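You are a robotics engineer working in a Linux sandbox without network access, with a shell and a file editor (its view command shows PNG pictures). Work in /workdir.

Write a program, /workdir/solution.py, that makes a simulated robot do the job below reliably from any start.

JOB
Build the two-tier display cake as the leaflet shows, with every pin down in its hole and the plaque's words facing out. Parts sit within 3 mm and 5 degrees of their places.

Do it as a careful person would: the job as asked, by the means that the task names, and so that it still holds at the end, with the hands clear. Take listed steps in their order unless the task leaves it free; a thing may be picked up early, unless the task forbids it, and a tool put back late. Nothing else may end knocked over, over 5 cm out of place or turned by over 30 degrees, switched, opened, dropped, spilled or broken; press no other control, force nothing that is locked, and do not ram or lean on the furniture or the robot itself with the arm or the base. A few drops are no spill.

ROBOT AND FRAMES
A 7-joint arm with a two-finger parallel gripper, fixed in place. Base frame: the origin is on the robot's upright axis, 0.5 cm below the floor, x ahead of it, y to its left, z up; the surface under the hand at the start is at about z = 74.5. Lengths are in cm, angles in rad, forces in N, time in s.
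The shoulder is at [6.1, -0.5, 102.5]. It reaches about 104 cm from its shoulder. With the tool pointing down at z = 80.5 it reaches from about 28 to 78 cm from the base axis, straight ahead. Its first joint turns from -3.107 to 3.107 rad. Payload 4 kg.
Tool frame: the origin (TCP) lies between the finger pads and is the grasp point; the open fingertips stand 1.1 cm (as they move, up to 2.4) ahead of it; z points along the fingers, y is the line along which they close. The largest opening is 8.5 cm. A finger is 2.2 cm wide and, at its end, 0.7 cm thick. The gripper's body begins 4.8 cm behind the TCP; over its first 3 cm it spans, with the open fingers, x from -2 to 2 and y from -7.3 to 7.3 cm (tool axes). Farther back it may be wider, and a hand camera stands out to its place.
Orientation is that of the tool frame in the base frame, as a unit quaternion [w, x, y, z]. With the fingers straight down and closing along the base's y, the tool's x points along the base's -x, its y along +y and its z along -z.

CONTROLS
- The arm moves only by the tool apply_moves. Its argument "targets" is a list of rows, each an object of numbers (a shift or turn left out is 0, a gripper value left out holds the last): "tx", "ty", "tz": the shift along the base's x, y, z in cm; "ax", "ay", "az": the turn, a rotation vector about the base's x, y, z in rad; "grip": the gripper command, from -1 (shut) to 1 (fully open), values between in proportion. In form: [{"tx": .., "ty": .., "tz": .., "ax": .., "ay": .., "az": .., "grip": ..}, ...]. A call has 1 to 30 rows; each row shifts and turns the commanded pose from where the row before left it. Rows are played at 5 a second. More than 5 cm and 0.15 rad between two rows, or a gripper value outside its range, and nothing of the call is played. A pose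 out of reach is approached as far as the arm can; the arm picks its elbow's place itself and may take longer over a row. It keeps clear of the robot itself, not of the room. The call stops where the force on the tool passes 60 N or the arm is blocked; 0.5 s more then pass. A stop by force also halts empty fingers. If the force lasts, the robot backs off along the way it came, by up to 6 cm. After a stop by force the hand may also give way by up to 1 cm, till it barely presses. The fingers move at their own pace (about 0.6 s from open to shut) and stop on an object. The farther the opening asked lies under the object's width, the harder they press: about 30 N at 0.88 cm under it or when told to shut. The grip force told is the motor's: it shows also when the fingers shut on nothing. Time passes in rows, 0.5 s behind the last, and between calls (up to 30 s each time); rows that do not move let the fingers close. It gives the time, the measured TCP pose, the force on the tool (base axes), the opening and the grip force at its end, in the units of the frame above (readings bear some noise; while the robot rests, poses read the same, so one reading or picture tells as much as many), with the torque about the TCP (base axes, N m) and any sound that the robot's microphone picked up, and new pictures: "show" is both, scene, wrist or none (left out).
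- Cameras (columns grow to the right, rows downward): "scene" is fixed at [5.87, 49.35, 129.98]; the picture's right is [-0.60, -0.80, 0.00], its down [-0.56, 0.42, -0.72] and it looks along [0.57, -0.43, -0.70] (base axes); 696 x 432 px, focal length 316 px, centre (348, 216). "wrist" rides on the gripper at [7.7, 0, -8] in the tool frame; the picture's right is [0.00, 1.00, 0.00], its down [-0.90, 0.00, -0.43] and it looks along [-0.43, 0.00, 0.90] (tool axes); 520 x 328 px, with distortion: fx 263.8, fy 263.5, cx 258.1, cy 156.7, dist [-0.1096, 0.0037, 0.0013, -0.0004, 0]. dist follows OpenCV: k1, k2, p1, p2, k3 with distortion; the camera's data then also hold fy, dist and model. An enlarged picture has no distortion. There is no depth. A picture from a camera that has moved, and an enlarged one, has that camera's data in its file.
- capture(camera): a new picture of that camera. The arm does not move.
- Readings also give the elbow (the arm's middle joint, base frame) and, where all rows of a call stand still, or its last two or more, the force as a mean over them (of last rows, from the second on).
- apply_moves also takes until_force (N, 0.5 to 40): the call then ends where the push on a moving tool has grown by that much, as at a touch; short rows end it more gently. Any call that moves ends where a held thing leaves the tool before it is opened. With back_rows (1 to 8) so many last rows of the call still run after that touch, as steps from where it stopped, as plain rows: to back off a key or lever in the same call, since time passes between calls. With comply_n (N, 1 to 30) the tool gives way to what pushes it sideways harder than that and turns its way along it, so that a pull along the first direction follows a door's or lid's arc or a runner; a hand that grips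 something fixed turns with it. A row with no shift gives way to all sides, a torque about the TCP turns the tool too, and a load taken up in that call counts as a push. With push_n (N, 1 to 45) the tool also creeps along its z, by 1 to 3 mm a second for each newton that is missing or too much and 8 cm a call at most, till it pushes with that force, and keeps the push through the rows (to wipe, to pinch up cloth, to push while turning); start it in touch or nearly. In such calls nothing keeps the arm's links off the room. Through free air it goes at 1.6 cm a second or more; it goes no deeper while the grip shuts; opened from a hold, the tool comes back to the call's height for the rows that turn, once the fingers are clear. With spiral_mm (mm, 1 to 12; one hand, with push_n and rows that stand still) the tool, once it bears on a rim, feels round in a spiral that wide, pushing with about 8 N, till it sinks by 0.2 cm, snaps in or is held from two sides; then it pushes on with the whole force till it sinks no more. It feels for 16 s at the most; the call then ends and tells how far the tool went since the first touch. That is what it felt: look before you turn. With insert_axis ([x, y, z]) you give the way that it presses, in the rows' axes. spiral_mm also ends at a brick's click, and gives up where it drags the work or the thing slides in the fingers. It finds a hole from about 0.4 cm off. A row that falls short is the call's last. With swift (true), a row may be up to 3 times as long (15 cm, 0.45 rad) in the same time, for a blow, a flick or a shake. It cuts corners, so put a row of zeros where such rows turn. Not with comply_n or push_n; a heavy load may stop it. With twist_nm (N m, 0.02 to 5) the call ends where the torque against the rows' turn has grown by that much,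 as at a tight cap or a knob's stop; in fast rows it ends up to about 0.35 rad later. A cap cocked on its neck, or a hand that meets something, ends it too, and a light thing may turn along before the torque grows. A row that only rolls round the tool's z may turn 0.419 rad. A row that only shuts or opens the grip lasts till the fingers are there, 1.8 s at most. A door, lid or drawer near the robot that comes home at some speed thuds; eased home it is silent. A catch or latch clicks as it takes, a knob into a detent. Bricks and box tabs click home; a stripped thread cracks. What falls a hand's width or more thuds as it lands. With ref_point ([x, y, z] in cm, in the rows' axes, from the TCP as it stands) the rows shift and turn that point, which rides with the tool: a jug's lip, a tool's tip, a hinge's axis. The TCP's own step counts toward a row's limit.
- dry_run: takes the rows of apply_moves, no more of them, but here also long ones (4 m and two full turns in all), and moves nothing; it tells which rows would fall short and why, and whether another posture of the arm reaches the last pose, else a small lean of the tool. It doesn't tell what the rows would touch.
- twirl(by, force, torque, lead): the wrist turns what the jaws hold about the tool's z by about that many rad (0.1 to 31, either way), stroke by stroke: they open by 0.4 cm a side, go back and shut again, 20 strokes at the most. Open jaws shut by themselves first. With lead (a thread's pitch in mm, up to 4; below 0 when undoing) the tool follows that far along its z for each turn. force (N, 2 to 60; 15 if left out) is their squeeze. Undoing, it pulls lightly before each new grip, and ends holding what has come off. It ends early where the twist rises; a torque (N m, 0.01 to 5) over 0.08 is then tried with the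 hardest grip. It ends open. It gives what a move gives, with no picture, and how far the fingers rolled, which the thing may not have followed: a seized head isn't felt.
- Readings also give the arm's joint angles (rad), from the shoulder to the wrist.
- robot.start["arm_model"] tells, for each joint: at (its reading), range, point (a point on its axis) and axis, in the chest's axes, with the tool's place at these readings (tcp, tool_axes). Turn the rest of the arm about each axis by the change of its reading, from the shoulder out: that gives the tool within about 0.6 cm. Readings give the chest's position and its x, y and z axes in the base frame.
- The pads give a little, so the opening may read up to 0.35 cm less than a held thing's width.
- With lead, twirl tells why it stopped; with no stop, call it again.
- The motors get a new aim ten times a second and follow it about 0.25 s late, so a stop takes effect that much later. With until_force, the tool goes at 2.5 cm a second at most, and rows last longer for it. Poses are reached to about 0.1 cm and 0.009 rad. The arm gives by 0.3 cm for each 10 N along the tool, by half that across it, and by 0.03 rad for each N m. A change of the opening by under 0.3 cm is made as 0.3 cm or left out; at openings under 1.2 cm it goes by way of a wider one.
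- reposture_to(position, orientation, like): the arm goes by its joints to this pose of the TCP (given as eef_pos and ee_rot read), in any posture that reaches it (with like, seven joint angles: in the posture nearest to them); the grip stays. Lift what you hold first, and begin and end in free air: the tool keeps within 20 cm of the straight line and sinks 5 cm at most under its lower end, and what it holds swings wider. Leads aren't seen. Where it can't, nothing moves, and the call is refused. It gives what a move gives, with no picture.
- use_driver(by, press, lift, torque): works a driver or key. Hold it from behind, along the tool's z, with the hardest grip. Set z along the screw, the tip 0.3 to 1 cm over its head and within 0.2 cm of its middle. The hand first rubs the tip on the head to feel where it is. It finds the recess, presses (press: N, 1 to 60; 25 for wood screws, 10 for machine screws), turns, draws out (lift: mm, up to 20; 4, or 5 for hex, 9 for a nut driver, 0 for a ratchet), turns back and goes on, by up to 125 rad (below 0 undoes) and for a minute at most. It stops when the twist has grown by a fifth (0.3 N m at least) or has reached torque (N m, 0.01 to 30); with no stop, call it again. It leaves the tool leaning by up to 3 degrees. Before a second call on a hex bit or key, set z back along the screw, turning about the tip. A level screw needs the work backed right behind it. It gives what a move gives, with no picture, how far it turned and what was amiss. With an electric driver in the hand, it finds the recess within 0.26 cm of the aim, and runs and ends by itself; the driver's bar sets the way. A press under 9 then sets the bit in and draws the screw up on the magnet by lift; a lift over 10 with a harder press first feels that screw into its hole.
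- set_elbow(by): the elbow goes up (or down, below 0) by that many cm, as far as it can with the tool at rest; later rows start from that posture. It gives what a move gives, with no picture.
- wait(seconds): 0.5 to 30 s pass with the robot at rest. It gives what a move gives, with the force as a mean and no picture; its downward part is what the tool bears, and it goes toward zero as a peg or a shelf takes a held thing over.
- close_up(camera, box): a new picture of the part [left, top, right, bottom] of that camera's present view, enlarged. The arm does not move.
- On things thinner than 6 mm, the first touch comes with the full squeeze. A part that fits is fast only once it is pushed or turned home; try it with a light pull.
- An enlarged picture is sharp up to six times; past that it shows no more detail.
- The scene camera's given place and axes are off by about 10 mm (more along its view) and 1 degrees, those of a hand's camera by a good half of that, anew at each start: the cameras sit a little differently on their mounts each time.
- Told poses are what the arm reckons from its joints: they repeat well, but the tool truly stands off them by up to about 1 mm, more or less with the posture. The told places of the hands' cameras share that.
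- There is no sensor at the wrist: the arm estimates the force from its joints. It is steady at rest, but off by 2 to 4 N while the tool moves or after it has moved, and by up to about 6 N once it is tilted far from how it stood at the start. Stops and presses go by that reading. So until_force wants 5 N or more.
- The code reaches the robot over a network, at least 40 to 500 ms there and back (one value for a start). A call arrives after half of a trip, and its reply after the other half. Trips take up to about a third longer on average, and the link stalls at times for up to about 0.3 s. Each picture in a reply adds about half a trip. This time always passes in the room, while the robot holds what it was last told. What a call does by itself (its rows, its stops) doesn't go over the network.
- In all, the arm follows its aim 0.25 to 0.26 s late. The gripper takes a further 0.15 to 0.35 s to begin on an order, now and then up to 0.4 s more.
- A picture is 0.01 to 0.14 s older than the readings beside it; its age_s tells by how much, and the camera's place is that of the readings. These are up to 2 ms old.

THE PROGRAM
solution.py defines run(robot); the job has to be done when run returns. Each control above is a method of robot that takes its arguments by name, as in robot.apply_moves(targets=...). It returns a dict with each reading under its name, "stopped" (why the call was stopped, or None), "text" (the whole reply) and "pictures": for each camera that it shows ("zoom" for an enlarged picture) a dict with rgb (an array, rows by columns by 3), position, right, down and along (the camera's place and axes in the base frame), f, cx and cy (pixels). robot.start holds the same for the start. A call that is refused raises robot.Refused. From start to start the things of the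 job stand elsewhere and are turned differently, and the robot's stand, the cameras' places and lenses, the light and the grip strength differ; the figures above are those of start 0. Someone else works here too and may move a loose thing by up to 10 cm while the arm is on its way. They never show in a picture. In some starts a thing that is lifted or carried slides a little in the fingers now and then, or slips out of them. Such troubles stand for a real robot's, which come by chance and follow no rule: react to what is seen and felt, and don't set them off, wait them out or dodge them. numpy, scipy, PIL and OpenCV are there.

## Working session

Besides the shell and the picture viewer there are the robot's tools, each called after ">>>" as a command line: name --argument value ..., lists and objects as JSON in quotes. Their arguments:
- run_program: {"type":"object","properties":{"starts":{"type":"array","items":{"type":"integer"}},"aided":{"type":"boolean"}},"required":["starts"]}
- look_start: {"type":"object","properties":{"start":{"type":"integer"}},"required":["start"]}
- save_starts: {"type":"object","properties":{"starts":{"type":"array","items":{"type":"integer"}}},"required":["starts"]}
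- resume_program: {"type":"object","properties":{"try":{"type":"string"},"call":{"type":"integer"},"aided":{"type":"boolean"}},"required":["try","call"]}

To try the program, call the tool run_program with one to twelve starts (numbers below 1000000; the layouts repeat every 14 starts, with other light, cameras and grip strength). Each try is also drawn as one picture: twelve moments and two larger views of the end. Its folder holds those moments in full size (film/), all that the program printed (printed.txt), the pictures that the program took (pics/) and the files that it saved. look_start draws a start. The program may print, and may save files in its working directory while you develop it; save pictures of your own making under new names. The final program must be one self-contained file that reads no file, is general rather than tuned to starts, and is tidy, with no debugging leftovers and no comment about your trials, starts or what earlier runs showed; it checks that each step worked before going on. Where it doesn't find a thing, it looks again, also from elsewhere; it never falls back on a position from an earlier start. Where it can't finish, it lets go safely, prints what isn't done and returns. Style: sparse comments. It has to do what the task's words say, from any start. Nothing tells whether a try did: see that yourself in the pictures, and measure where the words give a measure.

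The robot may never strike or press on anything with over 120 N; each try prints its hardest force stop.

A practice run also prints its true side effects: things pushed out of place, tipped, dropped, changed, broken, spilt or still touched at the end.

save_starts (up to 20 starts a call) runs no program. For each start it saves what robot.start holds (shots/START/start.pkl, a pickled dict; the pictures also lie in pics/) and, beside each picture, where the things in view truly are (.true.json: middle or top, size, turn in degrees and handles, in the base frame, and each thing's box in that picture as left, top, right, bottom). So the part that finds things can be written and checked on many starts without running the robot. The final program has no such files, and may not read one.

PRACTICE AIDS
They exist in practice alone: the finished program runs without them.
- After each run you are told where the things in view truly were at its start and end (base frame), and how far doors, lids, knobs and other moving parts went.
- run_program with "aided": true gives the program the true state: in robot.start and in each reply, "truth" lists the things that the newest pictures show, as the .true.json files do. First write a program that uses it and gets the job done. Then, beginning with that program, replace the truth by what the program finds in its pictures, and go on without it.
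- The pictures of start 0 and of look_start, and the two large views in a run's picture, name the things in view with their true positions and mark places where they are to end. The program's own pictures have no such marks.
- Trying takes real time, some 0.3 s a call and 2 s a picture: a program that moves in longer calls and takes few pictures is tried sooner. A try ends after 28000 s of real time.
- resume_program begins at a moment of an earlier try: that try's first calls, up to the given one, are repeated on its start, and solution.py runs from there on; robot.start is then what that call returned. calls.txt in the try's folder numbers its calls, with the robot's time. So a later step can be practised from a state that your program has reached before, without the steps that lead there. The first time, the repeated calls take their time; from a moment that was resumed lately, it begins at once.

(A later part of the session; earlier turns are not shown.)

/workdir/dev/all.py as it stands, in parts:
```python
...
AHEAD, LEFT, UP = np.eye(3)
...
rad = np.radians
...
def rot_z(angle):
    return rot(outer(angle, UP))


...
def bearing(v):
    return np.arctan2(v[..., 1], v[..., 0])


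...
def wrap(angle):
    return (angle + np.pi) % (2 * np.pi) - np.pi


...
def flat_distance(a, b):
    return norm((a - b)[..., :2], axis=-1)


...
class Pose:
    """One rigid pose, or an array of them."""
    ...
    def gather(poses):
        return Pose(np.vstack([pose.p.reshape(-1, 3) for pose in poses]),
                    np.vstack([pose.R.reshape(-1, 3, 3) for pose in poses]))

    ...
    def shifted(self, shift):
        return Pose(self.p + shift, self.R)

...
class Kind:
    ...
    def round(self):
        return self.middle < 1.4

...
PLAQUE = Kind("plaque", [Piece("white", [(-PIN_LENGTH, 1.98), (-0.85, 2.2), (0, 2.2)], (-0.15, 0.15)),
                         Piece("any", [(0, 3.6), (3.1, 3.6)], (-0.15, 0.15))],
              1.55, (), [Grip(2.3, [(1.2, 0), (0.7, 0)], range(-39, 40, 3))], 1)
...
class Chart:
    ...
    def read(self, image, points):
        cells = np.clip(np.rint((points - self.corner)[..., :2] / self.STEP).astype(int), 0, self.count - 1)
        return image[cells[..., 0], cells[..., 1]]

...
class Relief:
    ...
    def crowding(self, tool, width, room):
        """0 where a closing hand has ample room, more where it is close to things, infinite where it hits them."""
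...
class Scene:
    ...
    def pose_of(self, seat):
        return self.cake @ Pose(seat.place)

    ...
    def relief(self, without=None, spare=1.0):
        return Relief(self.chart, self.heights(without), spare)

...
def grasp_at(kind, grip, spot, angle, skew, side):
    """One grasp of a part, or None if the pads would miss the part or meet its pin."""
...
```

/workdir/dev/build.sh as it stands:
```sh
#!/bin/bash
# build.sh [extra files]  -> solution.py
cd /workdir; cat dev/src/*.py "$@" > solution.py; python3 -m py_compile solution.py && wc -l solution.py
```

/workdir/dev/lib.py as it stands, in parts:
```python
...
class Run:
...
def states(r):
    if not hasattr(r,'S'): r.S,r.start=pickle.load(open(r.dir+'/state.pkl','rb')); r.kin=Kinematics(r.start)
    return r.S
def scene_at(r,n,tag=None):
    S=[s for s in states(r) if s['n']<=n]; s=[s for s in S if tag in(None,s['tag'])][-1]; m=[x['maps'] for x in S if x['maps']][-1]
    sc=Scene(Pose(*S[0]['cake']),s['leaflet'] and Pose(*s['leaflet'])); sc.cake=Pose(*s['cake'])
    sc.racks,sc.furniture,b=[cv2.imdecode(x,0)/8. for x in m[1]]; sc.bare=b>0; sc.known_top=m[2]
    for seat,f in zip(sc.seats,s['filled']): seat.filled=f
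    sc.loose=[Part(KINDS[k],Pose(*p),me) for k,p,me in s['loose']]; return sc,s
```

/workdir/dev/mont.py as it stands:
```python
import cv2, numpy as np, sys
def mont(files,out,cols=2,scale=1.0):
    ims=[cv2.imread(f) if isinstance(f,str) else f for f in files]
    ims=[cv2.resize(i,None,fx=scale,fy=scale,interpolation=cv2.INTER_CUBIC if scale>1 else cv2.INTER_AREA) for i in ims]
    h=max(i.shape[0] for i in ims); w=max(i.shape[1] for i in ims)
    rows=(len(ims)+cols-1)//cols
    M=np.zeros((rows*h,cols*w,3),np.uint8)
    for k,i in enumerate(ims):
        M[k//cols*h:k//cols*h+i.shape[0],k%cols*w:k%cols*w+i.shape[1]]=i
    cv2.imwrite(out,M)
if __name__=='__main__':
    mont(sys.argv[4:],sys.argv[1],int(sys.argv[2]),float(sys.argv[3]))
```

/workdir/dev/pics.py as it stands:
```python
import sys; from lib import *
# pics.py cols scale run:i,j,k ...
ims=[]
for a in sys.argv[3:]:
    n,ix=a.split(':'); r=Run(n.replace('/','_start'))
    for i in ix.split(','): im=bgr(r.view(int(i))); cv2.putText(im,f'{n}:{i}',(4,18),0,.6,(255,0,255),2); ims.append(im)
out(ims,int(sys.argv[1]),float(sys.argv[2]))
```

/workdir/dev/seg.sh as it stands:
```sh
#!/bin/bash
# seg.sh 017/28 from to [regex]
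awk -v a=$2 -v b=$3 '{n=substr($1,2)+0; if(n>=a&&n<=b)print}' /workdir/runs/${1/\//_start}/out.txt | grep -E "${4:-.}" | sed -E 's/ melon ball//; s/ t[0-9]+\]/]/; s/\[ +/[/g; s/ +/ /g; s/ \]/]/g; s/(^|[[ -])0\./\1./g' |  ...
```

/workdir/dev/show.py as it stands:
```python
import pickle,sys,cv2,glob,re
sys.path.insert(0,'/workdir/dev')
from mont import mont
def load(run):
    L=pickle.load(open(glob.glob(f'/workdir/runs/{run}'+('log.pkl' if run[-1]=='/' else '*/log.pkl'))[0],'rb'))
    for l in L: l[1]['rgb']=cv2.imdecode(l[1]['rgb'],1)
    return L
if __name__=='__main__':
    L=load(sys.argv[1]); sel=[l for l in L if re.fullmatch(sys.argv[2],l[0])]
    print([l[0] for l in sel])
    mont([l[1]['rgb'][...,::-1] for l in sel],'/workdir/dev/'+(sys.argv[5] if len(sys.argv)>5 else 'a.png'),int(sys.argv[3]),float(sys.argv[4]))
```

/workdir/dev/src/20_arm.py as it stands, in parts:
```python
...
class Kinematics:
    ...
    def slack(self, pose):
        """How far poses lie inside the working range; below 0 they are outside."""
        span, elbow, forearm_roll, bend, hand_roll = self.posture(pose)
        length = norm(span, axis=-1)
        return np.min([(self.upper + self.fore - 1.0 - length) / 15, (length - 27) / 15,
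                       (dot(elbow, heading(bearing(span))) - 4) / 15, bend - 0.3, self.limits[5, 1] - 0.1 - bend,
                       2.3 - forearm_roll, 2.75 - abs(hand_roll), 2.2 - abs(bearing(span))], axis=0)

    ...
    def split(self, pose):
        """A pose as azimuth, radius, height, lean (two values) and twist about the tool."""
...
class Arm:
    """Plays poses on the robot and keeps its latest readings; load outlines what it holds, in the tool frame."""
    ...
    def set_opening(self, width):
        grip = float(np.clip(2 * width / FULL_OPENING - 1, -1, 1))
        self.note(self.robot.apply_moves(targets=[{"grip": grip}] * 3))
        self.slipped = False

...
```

>>> run_program --starts '[29,30,31,32,34,35,36]' --aided true

```text
start 29: the program ran to its end; ended at 912 s after 481 calls; force stops 0; side effects: none; picture: runs/018_start29/film.png
truly, at the start (base frame, cm): large display cake middle [45.1, -36.4, 77.8], turned -126.0 degrees; wax strawberry middle [49.8, 5.4, 75.2], turned -42.0 degrees; green melon ball middle [70.4, 0.2, 75.4], turned -31.0 degrees; orange melon ball middle [59.0, -32.4, 74.9], turned 113.0 degrees; wax strawberry middle [81.8, -12.3, 75.2], turned -89.0 degrees; green melon ball middle [48.1, -6.4, 74.9], turned 58.0 degrees; orange melon ball middle [20.5, -33.1, 74.9], turned 179.0 degrees; wax strawberry middle [49.7, -21.1, 75.2], turned 17.0 degrees; green melon ball middle [41.8, 0.7, 75.7], turned 49.0 degrees; orange melon ball middle [69.5, -6.9, 75.7], turned -173.0 degrees; cake pillar middle [7.9, -63.8, 74.9], turned 122.0 degrees; cake pillar middle [15.2, -73.9, 77.0], turned 106.0 degrees; cake pillar middle [8.5, -67.3, 77.0], turned 60.0 degrees; small display cake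 middle [47.1, -65.8, 78.8], turned -98.0 degrees; birthday candle middle [26.1, -46.8, 78.4], turned 50.0 degrees; birthday plaque middle [25.7, -67.5, 77.2], turned -151.0 degrees
truly, at the end (base frame, cm): large display cake middle [45.1, -36.4, 77.8], turned -126.0 degrees; wax strawberry middle [39.3, -32.3, 82.5], turned -6.0 degrees; green melon ball middle [49.0, -42.3, 82.2], turned -38.0 degrees; orange melon ball middle [43.3, -29.6, 82.2], turned 52.0 degrees; wax strawberry middle [51.6, -33.5, 82.5], turned -94.0 degrees; green melon ball middle [37.9, -37.0, 82.2], turned 89.0 degrees; orange melon ball middle [51.8, -38.4, 82.2], turned 163.0 degrees; wax strawberry middle [44.4, -43.5, 82.5], turned -81.0 degrees; green melon ball middle [48.2, -30.0, 82.2], turned -99.0 degrees; orange melon ball middle [39.9, -41.4, 82.2], turned 26.0 degrees; small display cake middle [47.1, -65.8, 78.8], turned -98.0 degrees; birthday candle middle [26.1, -46.8, 78.4], turned 50.0 degrees; birthday candle middle [23.1, -50.3, 78.4], turned 50.0 degrees; birthday plaque middle [36.3, -30.1, 77.2], turned -126.0 degrees; wax fruit stand middle [57.6, -12.2, 75.0], turned -126.0 degrees; mandarin middle [84.7, 26.9, 75.9], turned 54.0 degrees
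[397 p135 t764] SETBACK a pillar is not where it was seen
[439 p155 t836] SETBACK a pillar is not where it was seen
[480 p175 t906] SETBACK a pillar is not where it was seen
[481 p175 t912] END 10 real 619 cpu 64

start 30: the program ran to its end; ended at 1581 s after 685 calls; force stops 0; side effects: none; picture: runs/018_start30/film.png
truly, at the start (base frame, cm): large display cake middle [42.7, 46.9, 77.6], turned -71.0 degrees; wax strawberry middle [14.2, 47.8, 75.0], turned 175.0 degrees; green melon ball middle [21.1, 54.6, 76.5], turned -10.0 degrees; orange melon ball middle [10.2, 68.4, 74.8], turned 8.0 degrees; wax strawberry middle [7.2, 72.0, 75.0], turned 126.0 degrees; green melon ball middle [32.1, 75.4, 74.8], turned -124.0 degrees; orange melon ball middle [18.1, 75.9, 75.5], turned 123.0 degrees; wax strawberry middle [19.7, 73.3, 75.0], turned -132.0 degrees; green melon ball middle [26.9, 50.2, 74.8], turned 10.0 degrees; orange melon ball middle [37.1, 28.1, 74.8], turned -139.0 degrees; cake pillar middle [39.1, 7.4, 76.9], turned 86.0 degrees; cake pillar middle [72.6, 17.0, 76.9], turned 50.0 degrees; cake pillar middle [33.2, 17.6, 76.9], turned 24.0 degrees; small display cake middle [59.0, 28.1, 78.7], turned -71.0 degrees; birthday candle middle [48.7, 4.7, 78.2], turned 111.0 degrees; birthday candle middle [46.4, 23.5, 78.2], turned 111.0 degrees
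truly, at the end (base frame, cm): large display cake middle [42.7, 46.9, 77.6], turned -71.0 degrees; wax strawberry middle [36.0, 44.5, 82.4], turned -25.0 degrees; green melon ball middle [39.2, 53.1, 82.1], turned -5.0 degrees; orange melon ball middle [43.8, 39.8, 82.1], turned -121.0 degrees; wax strawberry middle [44.0, 53.9, 82.4], turned -51.0 degrees; green melon ball middle [49.8, 46.8, 82.1], turned -99.0 degrees; orange melon ball middle [36.1, 49.4, 82.1], turned 123.0 degrees; wax strawberry middle [48.1, 42.3, 82.4], turned 14.0 degrees; green melon ball middle [39.1, 40.7, 82.1], turned 169.0 degrees; orange melon ball middle [48.2, 51.4, 82.1], turned 35.0 degrees; cake pillar middle [46.1, 48.0, 83.2], turned -100.0 degrees; cake pillar middle [40.0, 49.3, 83.2], turned 166.0 degrees; cake pillar middle [42.0, 43.3, 83.2], turned 122.0 degrees; small display cake middle [42.7, 46.8, 90.3], turned 49.0 degrees; birthday candle middle [39.1, 47.6, 93.6], turned -90.0 degrees; birthday candle middle [43.9, 43.3, 93.7], turned -14.0 degrees
[592 p198 t1376] SETBACK a candle is not where it was seen
[685 p234 t1580] END 20 real 1084 cpu 59

start 31: the program ran to its end; ended at 798 s after 421 calls; force stops 0; side effects: none; picture: runs/018_start31/film.png
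truly, at the start (base frame, cm): large display cake middle [63.3, 17.7, 78.9], turned -87.0 degrees; wax strawberry middle [69.6, 56.8, 76.3], turned -2.0 degrees; green melon ball middle [64.4, 36.3, 76.8], turned 151.0 degrees; orange melon ball middle [65.5, 41.3, 76.0], turned -64.0 degrees; wax strawberry middle [40.2, 26.3, 76.3], turned 78.0 degrees; green melon ball middle [32.1, 49.3, 76.0], turned 152.0 degrees; orange melon ball middle [50.7, 22.5, 76.0], turned 119.0 degrees; wax strawberry middle [40.0, 4.4, 76.3], turned 54.0 degrees; green melon ball middle [28.7, 51.4, 76.2], turned -99.0 degrees; orange melon ball middle [66.9, 30.2, 76.5], turned -127.0 degrees; cake pillar middle [47.9, -0.9, 78.1], turned 17.0 degrees; cake pillar middle [45.3, -11.7, 78.1], turned 15.0 degrees; cake pillar middle [73.7, 0.8, 78.1], turned -157.0 degrees; small display cake middle [84.5, -0.2, 79.9], turned -87.0 degrees; birthday candle middle [59.9, -24.6, 79.5], turned 112.0 degrees; birthday candle middle [57.4, -5.8, 79.5], turned 112.0 degrees
truly, at the end (base frame, cm): large display cake middle [63.3, 17.7, 78.9], turned -87.0 degrees; wax strawberry middle [67.2, 11.7, 83.6], turned 35.0 degrees; green melon ball middle [70.1, 15.6, 83.3], turned -79.0 degrees; orange melon ball middle [65.5, 41.3, 76.0], turned -64.0 degrees; wax strawberry middle [66.4, 24.0, 83.6], turned 27.0 degrees; green melon ball middle [58.1, 12.8, 83.3], turned -103.0 degrees; wax strawberry middle [56.2, 17.3, 83.6], turned -3.0 degrees; green melon ball middle [61.7, 24.6, 83.3], turned -98.0 degrees; orange melon ball middle [66.9, 30.2, 76.5], turned -127.0 degrees; small display cake middle [84.5, -0.2, 79.9], turned -87.0 degrees; birthday candle middle [60.8, -14.3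, 79.5], turned 112.0 degrees; birthday plaque middle [52.5, 17.1, 78.3], turned -86.0 degrees; wax fruit stand middle [50.7, 47.1, 76.1], turned -77.0 degrees
[332 p113 t634] SETBACK a orange melon ball cannot be gripped where it lies
[373 p132 t706] SETBACK a orange melon ball cannot be gripped where it lies
[420 p152 t794] SETBACK the fingers did not get down to a orange melon ball
[421 p152 t798] END 8 real 536 cpu 61

start 32: the program ran to its end; ended at 1562 s after 723 calls; force stops 0; side effects: none; picture: runs/018_start32/film.png
truly, at the start (base frame, cm): large display cake middle [45.5, 45.9, 77.1], turned -57.0 degrees; wax strawberry middle [13.0, 73.5, 74.5], turned 128.0 degrees; green melon ball middle [35.1, 33.1, 75.0], turned -150.0 degrees; orange melon ball middle [6.1, 59.6, 74.5], turned 158.0 degrees; wax strawberry middle [20.1, 34.9, 74.6], turned 46.0 degrees; green melon ball middle [12.2, 50.4, 75.0], turned 168.0 degrees; orange melon ball middle [29.4, 87.7, 75.0], turned 82.0 degrees; wax strawberry middle [23.0, 85.6, 74.6], turned 32.0 degrees; green melon ball middle [44.7, 61.8, 74.2], turned -20.0 degrees; orange melon ball middle [39.0, 57.1, 75.0], turned 127.0 degrees; cake pillar middle [37.9, 10.1, 76.4], turned 46.0 degrees; cake pillar middle [36.2, 17.7, 76.4], turned -83.0 degrees; cake pillar middle [61.1, 1.8, 76.4], turned -175.0 degrees; small display cake middle [68.8, 27.6, 78.2], turned -34.0 degrees; birthday candle middle [50.5, 6.8, 77.7], turned 122.0 degrees; birthday candle middle [44.7, 24.9, 77.7], turned 122.0 degrees
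truly, at the end (base frame, cm): large display cake middle [45.5, 45.8, 77.1], turned -57.0 degrees; wax strawberry middle [51.8, 42.6, 81.9], turned 46.0 degrees; green melon ball middle [43.4, 39.1, 81.6], turned -100.0 degrees; orange melon ball middle [49.8, 51.5, 81.6], turned -117.0 degrees; wax strawberry middle [39.5, 42.0, 81.9], turned 48.0 degrees; green melon ball middle [40.6, 51.0, 81.6], turned -11.0 degrees; orange melon ball middle [38.4, 46.7, 81.6], turned -4.0 degrees; wax strawberry middle [45.1, 52.9, 81.9], turned -119.0 degrees; green melon ball middle [52.4, 47.5, 81.6], turned -167.0 degrees; orange melon ball middle [48.2, 39.3, 81.6], turned -57.0 degrees; cake pillar middle [45.6, 42.3, 82.7], turned -136.0 degrees; cake pillar middle [48.5, 47.7, 82.7], turned -171.0 degrees; cake pillar middle [42.2, 47.5, 82.7], turned -42.0 degrees; small display cake middle [65.7, 31.4, 75.6], turned 48.0 degrees; birthday candle middle [50.5, 6.8, 77.7], turned 122.0 degrees; birthday candle middle [44.7, 24.9, 77.7], turned 122.0 degrees
[635 p200 t1381] SETBACK a small cake slipped out of the fingers
[678 p220 t1468] SETBACK a small cake is not where it was seen
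[722 p240 t1557] SETBACK a small cake is not where it was seen
[723 p240 t1562] END 13 real 974 cpu 74

start 34: the program ran to its end; ended at 350 s after 181 calls; force stops 0; side effects: none; picture: runs/018_start34/film.png
truly, at the start (base frame, cm): large display cake middle [45.7, 52.4, 78.8], turned 125.0 degrees; wax strawberry middle [41.8, 71.2, 76.2], turned -77.0 degrees; green melon ball middle [25.6, 48.5, 75.9], turned -36.0 degrees; orange melon ball middle [14.5, 55.7, 76.6], turned -108.0 degrees; wax strawberry middle [19.7, 83.4, 76.2], turned -168.0 degrees; green melon ball middle [11.9, 55.4, 76.6], turned -179.0 degrees; orange melon ball middle [12.1, 52.9, 76.1], turned 122.0 degrees; wax strawberry middle [27.5, 84.5, 76.2], turned 5.0 degrees; green melon ball middle [5.9, 73.5, 76.6], turned 30.0 degrees; orange melon ball middle [32.2, 49.4, 76.6], turned -24.0 degrees; cake pillar middle [31.5, 28.4, 78.0], turned 171.0 degrees; cake pillar middle [28.8, 33.1, 78.0], turned 72.0 degrees; cake pillar middle [63.8, 14.8, 78.0], turned 126.0 degrees; small display cake middle [58.7, 35.2, 79.8], turned -125.0 degrees; birthday candle middle [48.9, 11.0, 79.4], turned 128.0 degrees; birthday candle middle [41.3, 28.3, 79.4], turned 128.0 degrees
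truly, at the end (base frame, cm): large display cake middle [45.7, 52.4, 78.8], turned 125.0 degrees; wax strawberry middle [41.8, 71.2, 76.2], turned -77.0 degrees; green melon ball middle [25.6, 48.5, 75.9], turned -36.0 degrees; orange melon ball middle [14.5, 55.7, 76.6], turned -108.0 degrees; wax strawberry middle [19.7, 83.4, 76.2], turned -168.0 degrees; green melon ball middle [11.9, 55.4, 76.6], turned -179.0 degrees; orange melon ball middle [12.1, 52.9, 76.1], turned 122.0 degrees; wax strawberry middle [27.5, 84.5, 76.2], turned 5.0 degrees; green melon ball middle [5.9, 73.5, 76.6], turned 30.0 degrees; orange melon ball middle [32.2, 49.4, 76.6], turned -24.0 degrees; cake pillar middle [31.5, 28.4, 78.0], turned 171.0 degrees; cake pillar middle [28.8, 33.1, 78.0], turned 72.0 degrees; cake pillar middle [63.9, 5.4, 78.0], turned -26.0 degrees; small display cake middle [58.7, 35.2, 79.8], turned -125.0 degrees; birthday candle middle [48.9, 11.0, 79.4], turned 128.0 degrees; birthday candle middle [41.3, 28.3, 79.4], turned 128.0 degrees
[96 p38 t185] SETBACK a plaque cannot be gripped where it lies
[138 p57 t263] SETBACK a plaque cannot be gripped where it lies
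[180 p76 t343] SETBACK a plaque cannot be gripped where it lies
[181 p76 t350] END 0 real 241 cpu 49

start 35: the program ran to its end; ended at 1412 s after 712 calls; force stops 0; side effects: none; picture: runs/018_start35/film.png
truly, at the start (base frame, cm): large display cake middle [47.2, 55.4, 77.7], turned -131.0 degrees; wax strawberry middle [22.4, 52.9, 75.2], turned -141.0 degrees; green melon ball middle [9.0, 58.4, 75.8], turned 17.0 degrees; orange melon ball middle [36.3, 45.3, 74.9], turned -35.0 degrees; wax strawberry middle [40.8, 39.5, 75.1], turned -139.0 degrees; green melon ball middle [24.5, 81.6, 75.6], turned -130.0 degrees; orange melon ball middle [19.6, 49.6, 74.9], turned -126.0 degrees; wax strawberry middle [13.4, 83.0, 75.1], turned -98.0 degrees; green melon ball middle [13.4, 72.7, 74.8], turned 105.0 degrees; orange melon ball middle [30.9, 78.9, 74.8], turned 167.0 degrees; cake pillar middle [64.4, 9.8, 77.0], turned -94.0 degrees; cake pillar middle [38.8, 29.0, 77.0], turned -80.0 degrees; cake pillar middle [71.9, 16.9, 77.0], turned 120.0 degrees; small display cake middle [67.5, 41.2, 78.8], turned -9.0 degrees; birthday candle middle [61.1, 18.6, 78.3], turned 140.0 degrees; birthday candle middle [49.9, 34.0, 78.3], turned 140.0 degrees
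truly, at the end (base frame, cm): large display cake middle [47.2, 55.4, 77.7], turned -131.0 degrees; wax strawberry middle [41.9, 60.1, 82.5], turned 12.0 degrees; green melon ball middle [40.1, 55.5, 82.2], turned 165.0 degrees; orange melon ball middle [53.8, 52.8, 82.2], turned 143.0 degrees; wax strawberry middle [54.0, 57.7, 82.5], turned 120.0 degrees; green melon ball middle [50.9, 61.5, 82.2], turned 179.0 degrees; orange melon ball middle [46.2, 62.4, 82.2], turned -134.0 degrees; wax strawberry middle [45.8, 48.5, 82.5], turned -110.0 degrees; green melon ball middle [50.7, 49.2, 82.2], turned -38.0 degrees; orange melon ball middle [41.7, 50.9, 82.2], turned -178.0 degrees; cake pillar middle [49.9, 53.0, 83.3], turned -29.0 degrees; cake pillar middle [43.8, 54.3, 83.3], turned 119.0 degrees; cake pillar middle [47.9, 58.9, 83.3], turned -169.0 degrees; small display cake middle [57.9, 66.9, 80.1], turned 129.0 degrees; birthday candle middle [61.1, 18.6, 78.3], turned 140.0 degrees; birthday candle middle [60.0, 69.7, 84.7], turned -58.0 degrees
[658 p218 t1307] SETBACK the large cake was not found again
[687 p230 t1363] SETBACK the large cake was not found again
[711 p242 t1407] SETBACK the large cake was not found again
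[712 p242 t1412] END 14 real 961 cpu 66

start 36: the program ran to its end; ended at 321 s after 136 calls; force stops 0; side effects: none; picture: runs/018_start36/film.png
truly, at the start (base frame, cm): large display cake middle [47.6, 39.8, 77.0], turned -38.0 degrees; wax strawberry middle [11.4, 64.6, 74.4], turned 74.0 degrees; green melon ball middle [39.7, 67.8, 74.1], turned -25.0 degrees; orange melon ball middle [21.8, 39.6, 74.1], turned -140.0 degrees; wax strawberry middle [29.1, 68.6, 74.4], turned 80.0 degrees; green melon ball middle [22.8, 75.4, 74.1], turned 114.0 degrees; orange melon ball middle [9.3, 62.0, 74.9], turned -75.0 degrees; wax strawberry middle [25.4, 28.6, 74.4], turned -121.0 degrees; green melon ball middle [43.3, 25.4, 74.9], turned -65.0 degrees; orange melon ball middle [7.4, 48.7, 74.1], turned -78.0 degrees; cake pillar middle [58.9, 20.3, 76.2], turned -143.0 degrees; cake pillar middle [41.2, 15.0, 76.2], turned -94.0 degrees; cake pillar middle [54.3, 23.8, 76.2], turned 179.0 degrees; small display cake middle [71.5, 30.6, 78.0], turned -28.0 degrees; birthday candle middle [64.3, 0.0, 77.6], turned 138.0 degrees; birthday candle middle [53.8, 15.8, 77.6], turned 138.0 degrees
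truly, at the end (base frame, cm): large display cake middle [47.6, 39.8, 77.0], turned -38.0 degrees; wax strawberry middle [11.4, 64.6, 74.4], turned 74.0 degrees; green melon ball middle [39.7, 67.8, 74.1], turned -25.0 degrees; orange melon ball middle [21.8, 39.6, 74.1], turned -140.0 degrees; wax strawberry middle [29.1, 68.6, 74.4], turned 80.0 degrees; green melon ball middle [22.8, 75.4, 74.1], turned 114.0 degrees; orange melon ball middle [9.3, 62.0, 74.9], turned -75.0 degrees; wax strawberry middle [25.4, 28.6, 74.4], turned -121.0 degrees; green melon ball middle [43.3, 25.4, 74.9], turned -65.0 degrees; orange melon ball middle [7.4, 48.7, 74.1], turned -78.0 degrees; cake pillar middle [58.9, 20.3, 76.2], turned -143.0 degrees; cake pillar middle [41.2, 15.0, 76.2], turned -94.0 degrees; cake pillar middle [54.3, 23.8, 76.2], turned 179.0 degrees; small display cake middle [78.2, 36.6, 78.0], turned -23.0 degrees; birthday candle middle [64.3, 0.0, 77.6], turned 138.0 degrees; birthday candle middle [53.8, 15.8, 77.6], turned 138.0 degrees
[57 p28 t137] SETBACK a small cake is not where it was seen
[96 p47 t226] SETBACK a plaque cannot be gripped where it lies
[135 p66 t312] SETBACK a plaque cannot be gripped where it lies
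[136 p66 t321] END 0 real 210 cpu 40
```

```bash
cd /workdir; dev/seg.sh 018/35 585 640 | grep -v "last look"; echo; dev/seg.sh 018/32 618 636
```

```text
[587 p187] seated True small cake [47.18 55.34 91.32] tilt .0 <true [-.08 .06 .08] tilt 0> [-.06 .04 .09]
[591 p189] measured candle [49.91 34.01 79.34] tilt .5 <true [-.01 -.01 -.09] tilt 0> 2
[591 p189] plan cost .37 lean 30 gamma -30 skew 0 gc .00 room 1.3 seat [-. -3.7 9.7] 1.0
[598 p190] gripped .79 .7 [-.08 -.02 -.01]
[600 p191] in hand candle [49.93 33.97 83.35] tilt .3 <true [-.03 -.07 -.1] tilt 0> [.04 -. .02] [-.04 .81 -.03]
[602 p192] in hand candle [49.35 58.02 101.89] tilt .7 <true [.26 .18 -.44] tilt 0> [.02 .02 -.49] [-.07 .1 -.04]
[611 p197] track 23 24 [-.06 .04 .05] [.04 .04 .04 .05]
[613 p198] in hand candle [49.66 58.52 100.59] tilt .8 <true [.05 -.01 .36] tilt 1> [-.11 .01 .43] [.02 -.75 .01]
[616 p199] felt [.04 -.04 .] True F[-1.1 -1. 1.]
[619 p200] seated False candle [49.55 58.22 94.44] tilt .0 <true [-.05 -.02 .41] tilt 1> [.01 -.01 .35]
[623 p202] measured candle [49.5 58.14 94.82] tilt 1.1 <true [-.01 .05 .03] tilt 1> 2
[623 p202] plan cost .35 lean 31 gamma -30 skew 0 gc .00 room 1.3 seat [-. -3.7 9.7] 1.0
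[629 p203] gripped .79 .7 [.01 .03 -.02]
[631 p204] in hand candle [49.59 58.12 98.36] tilt 1.9 <true [.08 -.04 .49] tilt 1> [-.17 -. .36] [-.07 .96 -.04]
[633 p205] in hand candle [49.53 58.14 101.84] tilt .2 <true [.08 -.04 .01] tilt 1> [.04 .01 .02] [.02 .54 .01]

[619 p196] felt [.03 .03 .02] True F[-.5 .3 -.6]
[622 p197] seated True pillar [42.31 47.46 83.31] tilt .0 <true [-.11 .04 -.01] tilt 0> [.01 -.02 .01]
[627 p199] measured small cake [68.81 27.6 79.11] tilt .2 <true [-.01 -. .09] tilt 0> 2
[627 p199] plan cost .08 lean 15 gamma -15 skew 0 gc .00 room 1.3 seat [. . 5.] 1.0
[631 p200] last look [-.01 .04 -.]
[633 p200] gripped 3.56 3.5 [-. .03 -.01]
[634 p200] STOP stopped in row 6: the held thing left the tool; the commanded pose is now the measured one [68.48, 27.53, 86.07] F[.4 -.2 -1.5]
[635 p200] STOP stopped in row 1: the held thing left the tool; the commanded pose is now the measured one [68.49, 27.53, 86.07] F[.4 -.1 -1.5]
[635 p200] SETBACK a small cake slipped out of the fingers
```

```bash
cd /workdir && dev/seg.sh 018/35 634 660; python3 dev/pics.py 3 .75 018/35:192,193,199,200,204,206; grep -h -B3 "seated.*candle" runs/01[78]_start{28,30,33}/out.txt 2>/dev/null | grep -E "felt|seated|hand" | sed -E 's/^\[[^]]*\] //; s/candle \[[^]]*\]//; s/ +/ /g; s/0\././g' | paste - - - | cut -c1-220
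```

```text
[650 p214] track 4 24 [-.24 -.38 -1.06] [.04 .07 .22 .44]
[658 p218] track 2 24 [.33 -.74 .02] [.09 .23]
[658 p218] SETBACK the large cake was not found again
in hand tilt .4 <true [-.06 .11 -.38] tilt 1> [ .03 .03 -.05] [-.12 .78 .02]	felt [.07 .05 .28] True F[-1.4 -1.5 2.2]	seated True tilt .0 <true [-.02 .06 -.14] tilt 1> [-.04 -. .25]
in hand tilt .4 <true [-1.08 7.42 -7.11] tilt 1> [ .03 .03 -.02] [-.06 .42 .01]	felt [ .02 -.07 .24] True F[-1.6 -.8 4.2]	seated True tilt .0 <true [-1.12 7.27 -.12] tilt 1> [-.01 -.02 .16]
in hand tilt .1 <true [-.05 .11 -.35] tilt 0> [ .02 .04 -. ] [-.2 .44 -.03]	felt [ .06 -.04 .16] True F[-.6 .3 2. ]	seated True tilt .0 <true [ .02 .05 -.15] tilt 0> [ .05 -.01 .12]
in hand tilt .7 <true [-3.44 1.25 -7.16] tilt 1> [.02 .02 .02] [-.13 -.09 . ]	felt [.09 .01 .17] True F[ .1 -2.5 2.9]	seated True tilt .0 <true [ .55 -3.54 -.16] tilt 0> [ .03 -.02 .21]
in hand tilt .6 <true [ 2.87 2.29 -7.08] tilt 1> None None	felt [-.02 .04 .17] True F[ .2 -.9 3.3]	seated True tilt .0 <true [ 2.88 2.35 -.14] tilt 1> [.04 .01 .23]
in hand tilt .5 <true [ 2.34 5.98 -7.1 ] tilt 1> [ .01 .02 -. ] [-.11 .03 .02]	felt [.03 .05 .2 ] True F[ 1.1 -.7 2.8]	seated True tilt .0 <true [ 6.42 1.05 -.15] tilt 0> [.05 .02 .09]
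in hand tilt .4 <true [ 4.74 -27.91 -22.1 ] tilt 0> [ . .03 -.05] [-.1 .43 .02]	felt [.08 .01 .25] True F[-.1 -1.4 2.7]	seated True tilt .0 <true [ 4.76 -27.98 -15.25] tilt 0> [. .02 .17]
in hand tilt .6 <true [ -.14 -23.9 -22.22] tilt 0> [-. .02 -.02] [-.07 .31 .01]	felt [-. .02 .27] True F[1. 1.2 1.4]	seated True tilt .0 <true [ -.18 -23.85 -15.27] tilt 0> [ .02 .05 -. ]
in hand tilt .6 <true [ 5.87 -21.62 -22.21] tilt 0> [-.01 .02 -.02] [-.04 .1 . ]	felt [-.03 .05 .19] True F[-.5 1. 2.8]	seated True tilt .0 <true [ 5.89 -21.66 -15.25] tilt 0> [.02 .04 .2 ]
in hand tilt .5 <true [ . .05 -.01] tilt 1> [ .03 .02 -. ] [-.07 .3 . ]	felt [-.01 -. .21] True F[ 2.3 -.4 2.5]	seated True tilt .0 <true [-.04 .01 .26] tilt 1> [-.05 -.03 .12]
in hand tilt .3 <true [ .03 -.06 -.05] tilt 1> [ .02 .01 -. ] [-.03 .26 . ]	felt [-.06 -. .23] True F[-1.5 .3 3.4]	seated True tilt .0 <true [-.08 .02 .13] tilt 0> [-. -. .14]
in hand tilt .3 <true [-1.19 -6.15 -6.71] tilt 1> None None	felt [ .03 -.01 .18] True F[-1. .5 1.8]	seated True tilt .0 <true [-6.07 -2.1 .19] tilt 0> [ .1 -.01 -.03]
in hand tilt .8 <true [-.02 .05 -.37] tilt 1> [ .01 .03 -.04] [-.08 .42 .02]	felt [.02 .07 .33] True F[-1.1 .3 -.6]	seated True tilt .0 <true [ .05 .01 -.04] tilt 1> [-.01 -.01 .13]
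in hand tilt .1 <true [-4.18 6.07 -6.85] tilt 1> [-.04 .02 -.06] [-.04 .37 .01]	felt [ .05 -.03 .3 ] True F[-3. .7 -.4]	seated True tilt .0 <true [-4.22 6.03 -.02] tilt 1> [.01 .01 .15]
in hand tilt .5 <true [ .04 .05 -.25] tilt 0> [-.06 .02 -.01] [-.1 -.51 . ]	felt [.03 .03 .2 ] True F[-2.3 .2 .6]	seated True tilt .0 <true [ .06 .05 -.15] tilt 0> [.05 .02 .11]
in hand tilt .5 <true [-5.77 2.61 -7.07] tilt 1> [-. .02 -.02] [.02 .27 . ]	felt [ .01 -.01 .23] True F[-1.6 1.6 1. ]	seated True tilt .0 <true [-5.76 2.69 -.09] tilt 1> [.01 .01 .14]
in hand tilt .2 <true [-3.59 -.37 -7.06] tilt 1> [-.04 .02 -.01] [ .05 -.26 . ]	felt [.02 .04 .24] True F[-1.9 .2 -.6]	seated True tilt .0 <true [-3.67 -.33 -.05] tilt 1> [.01 .02 .08]
in hand tilt .7 <true [ 2.23 -2.85 -7.14] tilt 0> [-.06 .02 -.03] [ .03 -.17 . ]	felt [-.03 .03 .23] True F[-1.8 .4 -.8]	seated True tilt .0 <true [ 2.02 -2.93 -.17] tilt 0> [.01 .04 .04]
```

View /workdir/dev/a.png

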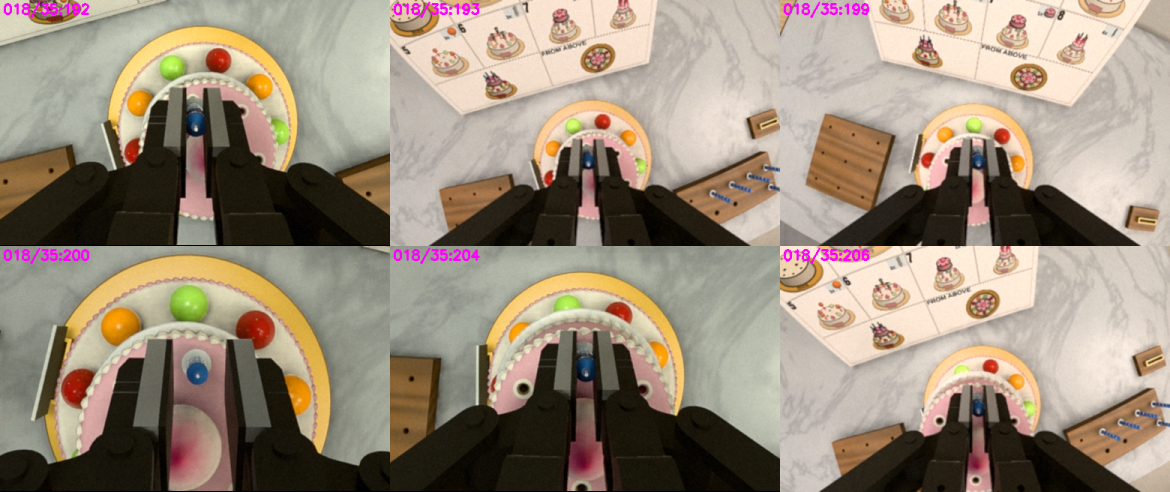

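```bash
cd /workdir && cat > dev/x_exp.py <<'E'

def trace(*a): pass
def run(robot):
    arm=Arm(robot)
    def tell(tag,pic=True):
        r=robot.wait(seconds=.5); T=robot.capture(camera='wrist').get('truth') if pic else []
        print(tag,r['eef_pos'],np.round(r['ft_force'],1),r['gripper_width'],[(t['name'][:5],t['centre'],t.get('tilt')) for t in T if ('candle' in t['name'] or 'small' in t['name']) and t['centre'][2]>85])
    tell('start')
    for k in range(4):
        robot.apply_moves(targets=[{'tz':-.2}]); tell('down')
    for k in range(4):
        robot.apply_moves(targets=[{'tz':.4}]); tell('up')
E
dev/build.sh dev/x_exp.py
```

```text
2001 solution.py
```

>>> resume_program --try "018_start35" --call 616 --aided true

```text
start 35: the program ran to its end; ended at 1267 s after 26 calls; force stops 0; side effects: cake candle is still touched; picture: runs/019_start35/film.png
truly, at the start (base frame, cm): large display cake middle [47.2, 55.4, 77.7], turned -131.0 degrees; wax strawberry middle [22.4, 52.9, 75.2], turned -141.0 degrees; green melon ball middle [9.0, 58.4, 75.8], turned 17.0 degrees; orange melon ball middle [36.3, 45.3, 74.9], turned -35.0 degrees; wax strawberry middle [40.8, 39.5, 75.1], turned -139.0 degrees; green melon ball middle [24.5, 81.6, 75.6], turned -130.0 degrees; orange melon ball middle [19.6, 49.6, 74.9], turned -126.0 degrees; wax strawberry middle [13.4, 83.0, 75.1], turned -98.0 degrees; green melon ball middle [13.4, 72.7, 74.8], turned 105.0 degrees; orange melon ball middle [30.9, 78.9, 74.8], turned 167.0 degrees; cake pillar middle [64.4, 9.8, 77.0], turned -94.0 degrees; cake pillar middle [38.8, 29.0, 77.0], turned -80.0 degrees; cake pillar middle [71.9, 16.9, 77.0], turned 120.0 degrees; small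 display cake middle [67.5, 41.2, 78.8], turned -9.0 degrees; birthday candle middle [61.1, 18.6, 78.3], turned 140.0 degrees; birthday candle middle [49.9, 34.0, 78.3], turned 140.0 degrees
truly, at the end (base frame, cm): large display cake middle [47.2, 55.4, 77.7], turned -131.0 degrees; wax strawberry middle [41.9, 60.1, 82.5], turned 12.0 degrees; green melon ball middle [40.1, 55.5, 82.2], turned 165.0 degrees; orange melon ball middle [53.8, 52.8, 82.2], turned 143.0 degrees; wax strawberry middle [54.0, 57.7, 82.5], turned 120.0 degrees; green melon ball middle [50.9, 61.5, 82.2], turned 176.0 degrees; orange melon ball middle [46.2, 62.4, 82.2], turned -134.0 degrees; orange melon ball middle [41.7, 50.9, 82.2], turned -178.0 degrees; small display cake middle [47.3, 55.3, 90.9], turned -8.0 degrees; birthday candle middle [61.1, 18.6, 78.3], turned 140.0 degrees; birthday candle middle [49.5, 58.1, 94.7], turned -89.0 degrees; birthday candle middle [64.0, 22.2, 78.3], turned 140.0 degrees; birthday plaque middle [39.1, 62.6, 77.2], turned -131.0 degrees; leaflet middle [62.3, 76.7, 87.1], turned -44.0 degrees; wax fruit stand middle [24.6, 68.3, 74.9], turned -46.0 degrees; candle stand middle [55.5, 26.3, 74.9], turned -40.0 degrees
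start [49.16, 57.47, 97.09] [-1.5 -1.6 -0.3] 0.79 [('small', [47.1, 55.4, 90.5], 0), ('birth', [49.5, 58.2, 93.9], 1)]
down [49.16, 57.46, 97.04] [-1.1 -0.4  3.8] 0.79 [('small', [47.2, 55.4, 90.4], 0), ('birth', [49.5, 58.2, 93.9], 2)]
down [49.18, 57.45, 96.94] [-1.1 -0.6  4.1] 0.79 [('small', [47.2, 55.4, 90.4], 0), ('birth', [49.6, 58.2, 93.8], 2)]
down [49.19, 57.45, 96.93] [-0.9 -1.2  6.3] 0.79 [('small', [47.2, 55.5, 90.5], 0), ('birth', [49.6, 58.2, 93.8], 2)]
down [49.16, 57.43, 96.93] [-0.3 -0.5  6.5] 0.79 [('small', [47.2, 55.4, 90.4], 0), ('birth', [49.5, 58.2, 93.8], 2)]
up [49.18, 57.45, 96.94] [-0.3 -1.4  3.6] 0.79 [('small', [47.2, 55.4, 90.4], 0), ('birth', [49.5, 58.2, 93.8], 2)]
up [49.16, 57.47, 97.21] [ 0.3 -0.5 -3.8] 0.79 [('small', [47.2, 55.4, 90.6], 2), ('birth', [49.5, 58.1, 94.0], 1)]
up [49.16, 57.45, 97.45] [ 1.   0.  -2.9] 0.79 [('small', [47.2, 55.4, 90.7], 4), ('birth', [49.5, 58.1, 94.3], 1)]
up [49.16, 57.44, 97.86] [ 0.2  0.7 -4. ] 0.79 [('small', [47.3, 55.3, 90.9], 7), ('birth', [49.5, 58.1, 94.7], 1)]
```

```bash
cd /workdir && python3 - <<'E'
s=open('dev/x_exp.py').read(); s=s[:s.index("    for k in range(4)")]+'''    for d in (.3,.45,.6,.8,1.0,1.3):
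        r=robot.apply_moves(targets=[{'tz':-d/3}]*3); print(r['stopped'],[l for l in r['text'].split('\\n') if 'lick' in l or 'ound' in l][:1]); tell(f'down {d}')
    robot.apply_moves(targets=[{'tz':.1}]); tell('up')
    arm.set_opening(1.7); robot.apply_moves(targets=[{'tz':1}]*5); tell('free')
'''
open('dev/x_exp.py','w').write(s)
E
dev/build.sh dev/x_exp.py
```

```text
2001 solution.py
```

>>> resume_program --try "018_start35" --call 616 --aided true

```text
start 35: the program ran to its end; ended at 1270 s after 27 calls; force stops 0; side effects: none; picture: runs/020_start35/film.png
truly, at the start (base frame, cm): large display cake middle [47.2, 55.4, 77.7], turned -131.0 degrees; wax strawberry middle [22.4, 52.9, 75.2], turned -141.0 degrees; green melon ball middle [9.0, 58.4, 75.8], turned 17.0 degrees; orange melon ball middle [36.3, 45.3, 74.9], turned -35.0 degrees; wax strawberry middle [40.8, 39.5, 75.1], turned -139.0 degrees; green melon ball middle [24.5, 81.6, 75.6], turned -130.0 degrees; orange melon ball middle [19.6, 49.6, 74.9], turned -126.0 degrees; wax strawberry middle [13.4, 83.0, 75.1], turned -98.0 degrees; green melon ball middle [13.4, 72.7, 74.8], turned 105.0 degrees; orange melon ball middle [30.9, 78.9, 74.8], turned 167.0 degrees; cake pillar middle [64.4, 9.8, 77.0], turned -94.0 degrees; cake pillar middle [38.8, 29.0, 77.0], turned -80.0 degrees; cake pillar middle [71.9, 16.9, 77.0], turned 120.0 degrees; small display cake middle [67.5, 41.2, 78.8], turned -9.0 degrees; birthday candle middle [61.1, 18.6, 78.3], turned 140.0 degrees; birthday candle middle [49.9, 34.0, 78.3], turned 140.0 degrees
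truly, at the end (base frame, cm): large display cake middle [47.2, 55.4, 77.7], turned -131.0 degrees; wax strawberry middle [41.9, 60.1, 82.5], turned 12.0 degrees; green melon ball middle [40.1, 55.5, 82.2], turned 165.0 degrees; wax strawberry middle [54.0, 57.7, 82.5], turned 120.0 degrees; green melon ball middle [50.9, 61.5, 82.2], turned 176.0 degrees; orange melon ball middle [46.2, 62.4, 82.2], turned -134.0 degrees; orange melon ball middle [41.7, 50.9, 82.2], turned -178.0 degrees; small display cake middle [47.1, 55.4, 90.4], turned -12.0 degrees; birthday candle middle [49.5, 58.0, 93.8], turned -91.0 degrees; birthday candle middle [64.0, 22.2, 78.3], turned 140.0 degrees; birthday plaque middle [39.1, 62.6, 77.2], turned -131.0 degrees; leaflet middle [62.3, 76.7, 87.1], turned -44.0 degrees; wax fruit stand middle [24.6, 68.3, 74.9], turned -46.0 degrees; candle stand middle [55.5, 26.3, 74.9], turned -40.0 degrees
start [49.16, 57.47, 97.09] [-1.5 -1.6 -0.3] 0.79 [('small', [47.1, 55.4, 90.5], 0), ('birth', [49.5, 58.2, 93.9], 1)]
None []
down 0.3 [49.19, 57.5, 97.04] [-1.6 -1.2  3.4] 0.79 [('small', [47.2, 55.5, 90.4], 0), ('birth', [49.6, 58.2, 93.9], 1)]
None []
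down 0.45 [49.22, 57.52, 96.94] [-0.9 -0.7  4.3] 0.79 [('small', [47.2, 55.5, 90.5], 0), ('birth', [49.6, 58.2, 93.7], 2)]
None []
down 0.6 [49.31, 57.56, 96.92] [-0.6 -1.4  9.6] 0.79 [('small', [47.3, 55.6, 90.5], 1), ('birth', [49.7, 58.3, 93.7], 2)]
None []
down 0.8 [49.44, 57.64, 96.87] [-0.5 -2.5 17.7] 0.79 [('small', [47.5, 55.7, 90.5], 3), ('birth', [49.9, 58.4, 93.7], 3)]
None []
down 1.0 [49.65, 57.72, 96.85] [-0.9 -3.7 26.4] 0.79 [('small', [47.8, 55.8, 90.6], 4), ('birth', [50.1, 58.5, 93.7], 3)]
stopped in row 3: the arm was blocked; the commanded pose is now the measured one []
down 1.3 [49.91, 57.98, 96.83] [-0.9 -2.1  0.9] 0.79 [('small', [48.0, 55.9, 90.7], 5), ('birth', [50.4, 58.7, 93.7], 1)]
up [49.91, 57.96, 96.84] [-1.  -1.8 -1. ] 0.79 [('small', [48.0, 55.9, 90.7], 5), ('birth', [50.4, 58.7, 93.7], 1)]
free [49.93, 57.96, 101.82] [-0.6  0.1 -1.9] 1.65 [('small', [47.1, 55.4, 90.4], 0), ('birth', [49.5, 58.0, 93.8], 3)]
```

```bash
cd /workdir
ls runs/018_start32/film | head -20; python3 dev/pics.py 3 .75 018/32:199,200,217,218,219,220
```

```text
00_0s.png
01_40s.png
02_107s.png
03_158s.png
04_250s.png
05_348s.png
06_545s.png
07_750s.png
08_927s.png
09_1084s.png
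10_1338s.png
11_1562s.png
```

View /workdir/dev/a.png

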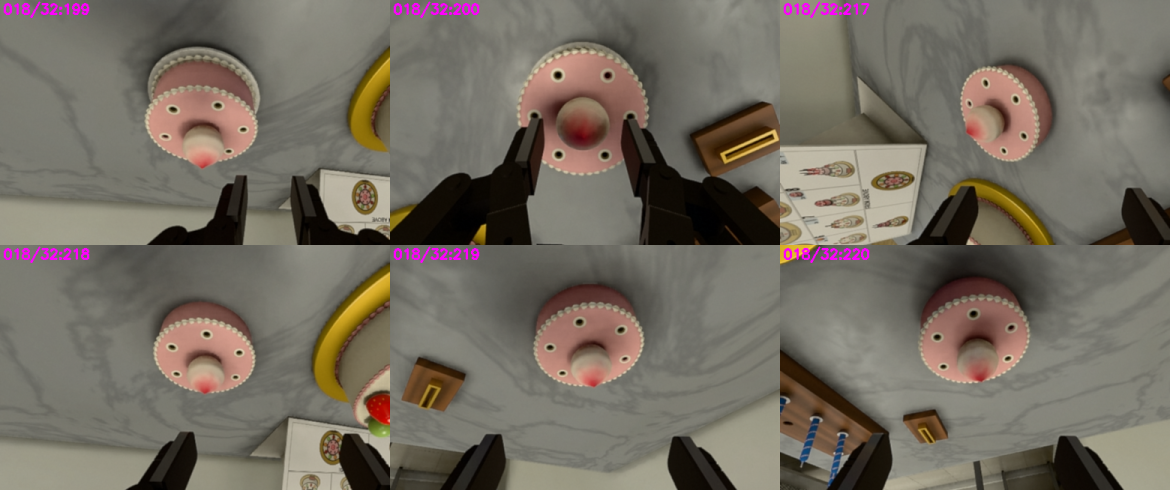

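```bash
cd /workdir && cat > dev/t1.py <<'E'
from lib import *
for n in ('018_start34','018_start36'):
    r=Run(n); c=[s for s in states(r) if s['tag']=='plan'][0]['n']; sc,s=scene_at(r,c,'plan'); part=[p for p in sc.loose if p.kind is PLAQUE][0]
    ang=np.arange(-70,71,10); G=Pose.gather([grasp_at(PLAQUE,PLAQUE.grips[0],(1.2,0),a,0,0)[0] for a in rad(ang)]); rel=sc.relief(part,.6); print(n,ang)
    for P in (part.pose,sc.pose_of(sc.seats[0])):
        print(P.p,'r',flat_distance(P.p,r.kin.shoulder).round(1),'x vs radial',np.degrees(wrap(bearing(P.x)-bearing(P.p-r.kin.shoulder))).round())
        T=P@G; T2=P@G@Pose(R=rot_z(np.pi))
        for h in (0,7.5): print(' slack',h,np.maximum(r.kin.slack(T.shifted(h*UP)),r.kin.slack(T2.shifted(h*UP))))
        print(' crowd',np.minimum(rel.crowding(T,7.2,.8),rel.crowding(T2,7.2,.8)))
E
python3 dev/t1.py; python3 dev/pics.py 3 .75 018/34:22,23,24 018/36:22,23,24
```

```text
018_start34 [-70 -60 -50 -40 -30 -20 -10   0  10  20  30  40  50  60  70]
[68.12 21.79 77.3 ] r 65.8 x vs radial 169.0
 slack 0 [-1.54 -1.36 -1.13 -0.88 -0.59 -0.27  0.06  0.41  0.53  0.2  -0.09 -0.05 -0.41 -0.49 -0.5 ]
 slack 7.5 [-1.5  -1.34 -1.14 -0.9  -0.64 -0.34 -0.02  0.32  0.67  0.37  0.06 -0.13 -0.24 -0.43 -0.48]
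 crowd [0.   0.   0.   0.   0.   0.   0.   0.   0.19 0.32 0.47 0.65  inf  inf  inf]
[54.54 58.56 77.06] r 76.1 x vs radial -15.0
 slack 0 [-0.34 -0.23  0.07 -0.05  0.17  0.43  0.08 -0.27 -0.61 -0.94 -1.26 -1.54 -1.8  -2.02 -2.2 ]
 slack 7.5 [-0.29 -0.11  0.    0.04  0.32  0.35  0.   -0.34 -0.68 -1.   -1.3  -1.57 -1.8  -2.   -2.16]
 crowd [ inf  inf  inf  inf  inf  inf 0.81 0.71 0.64 1.    inf  inf  inf  inf  inf]
018_start36 [-70 -60 -50 -40 -30 -20 -10   0  10  20  30  40  50  60  70]
[80.59 19.9  75.44] r 77.2 x vs radial -114.0
 slack 0 [-1.44 -1.3  -1.15 -0.99 -0.82 -0.65 -0.49 -0.33 -0.19 -0.08  0.01  0.07  0.09  0.08  0.03]
 slack 7.5 [-1.39 -1.27 -1.14 -1.   -0.85 -0.7  -0.55 -0.4  -0.26 -0.14 -0.03  0.05  0.1   0.12  0.1 ]
 crowd [ inf  inf  inf 0.97 0.41 0.26 0.13 0.03 0.   0.   0.   0.   0.   0.   0.  ]
[41.09 31.28 75.32] r 47.0 x vs radial -169.0
 slack 0 [-0.65 -0.54 -0.12  0.19  0.47  0.74  0.63  0.35  0.06 -0.21 -0.42 -0.53 -0.53 -0.47 -0.36]
 slack 7.5 [-0.75 -0.64 -0.22  0.07  0.33  0.58  0.81  0.54  0.27 -0.02 -0.15 -0.37 -0.47 -0.46 -0.46]
 crowd [ inf  inf  inf  inf  inf  inf 0.81 0.71 0.78 0.61 0.   0.   0.   0.02 0.45]
```

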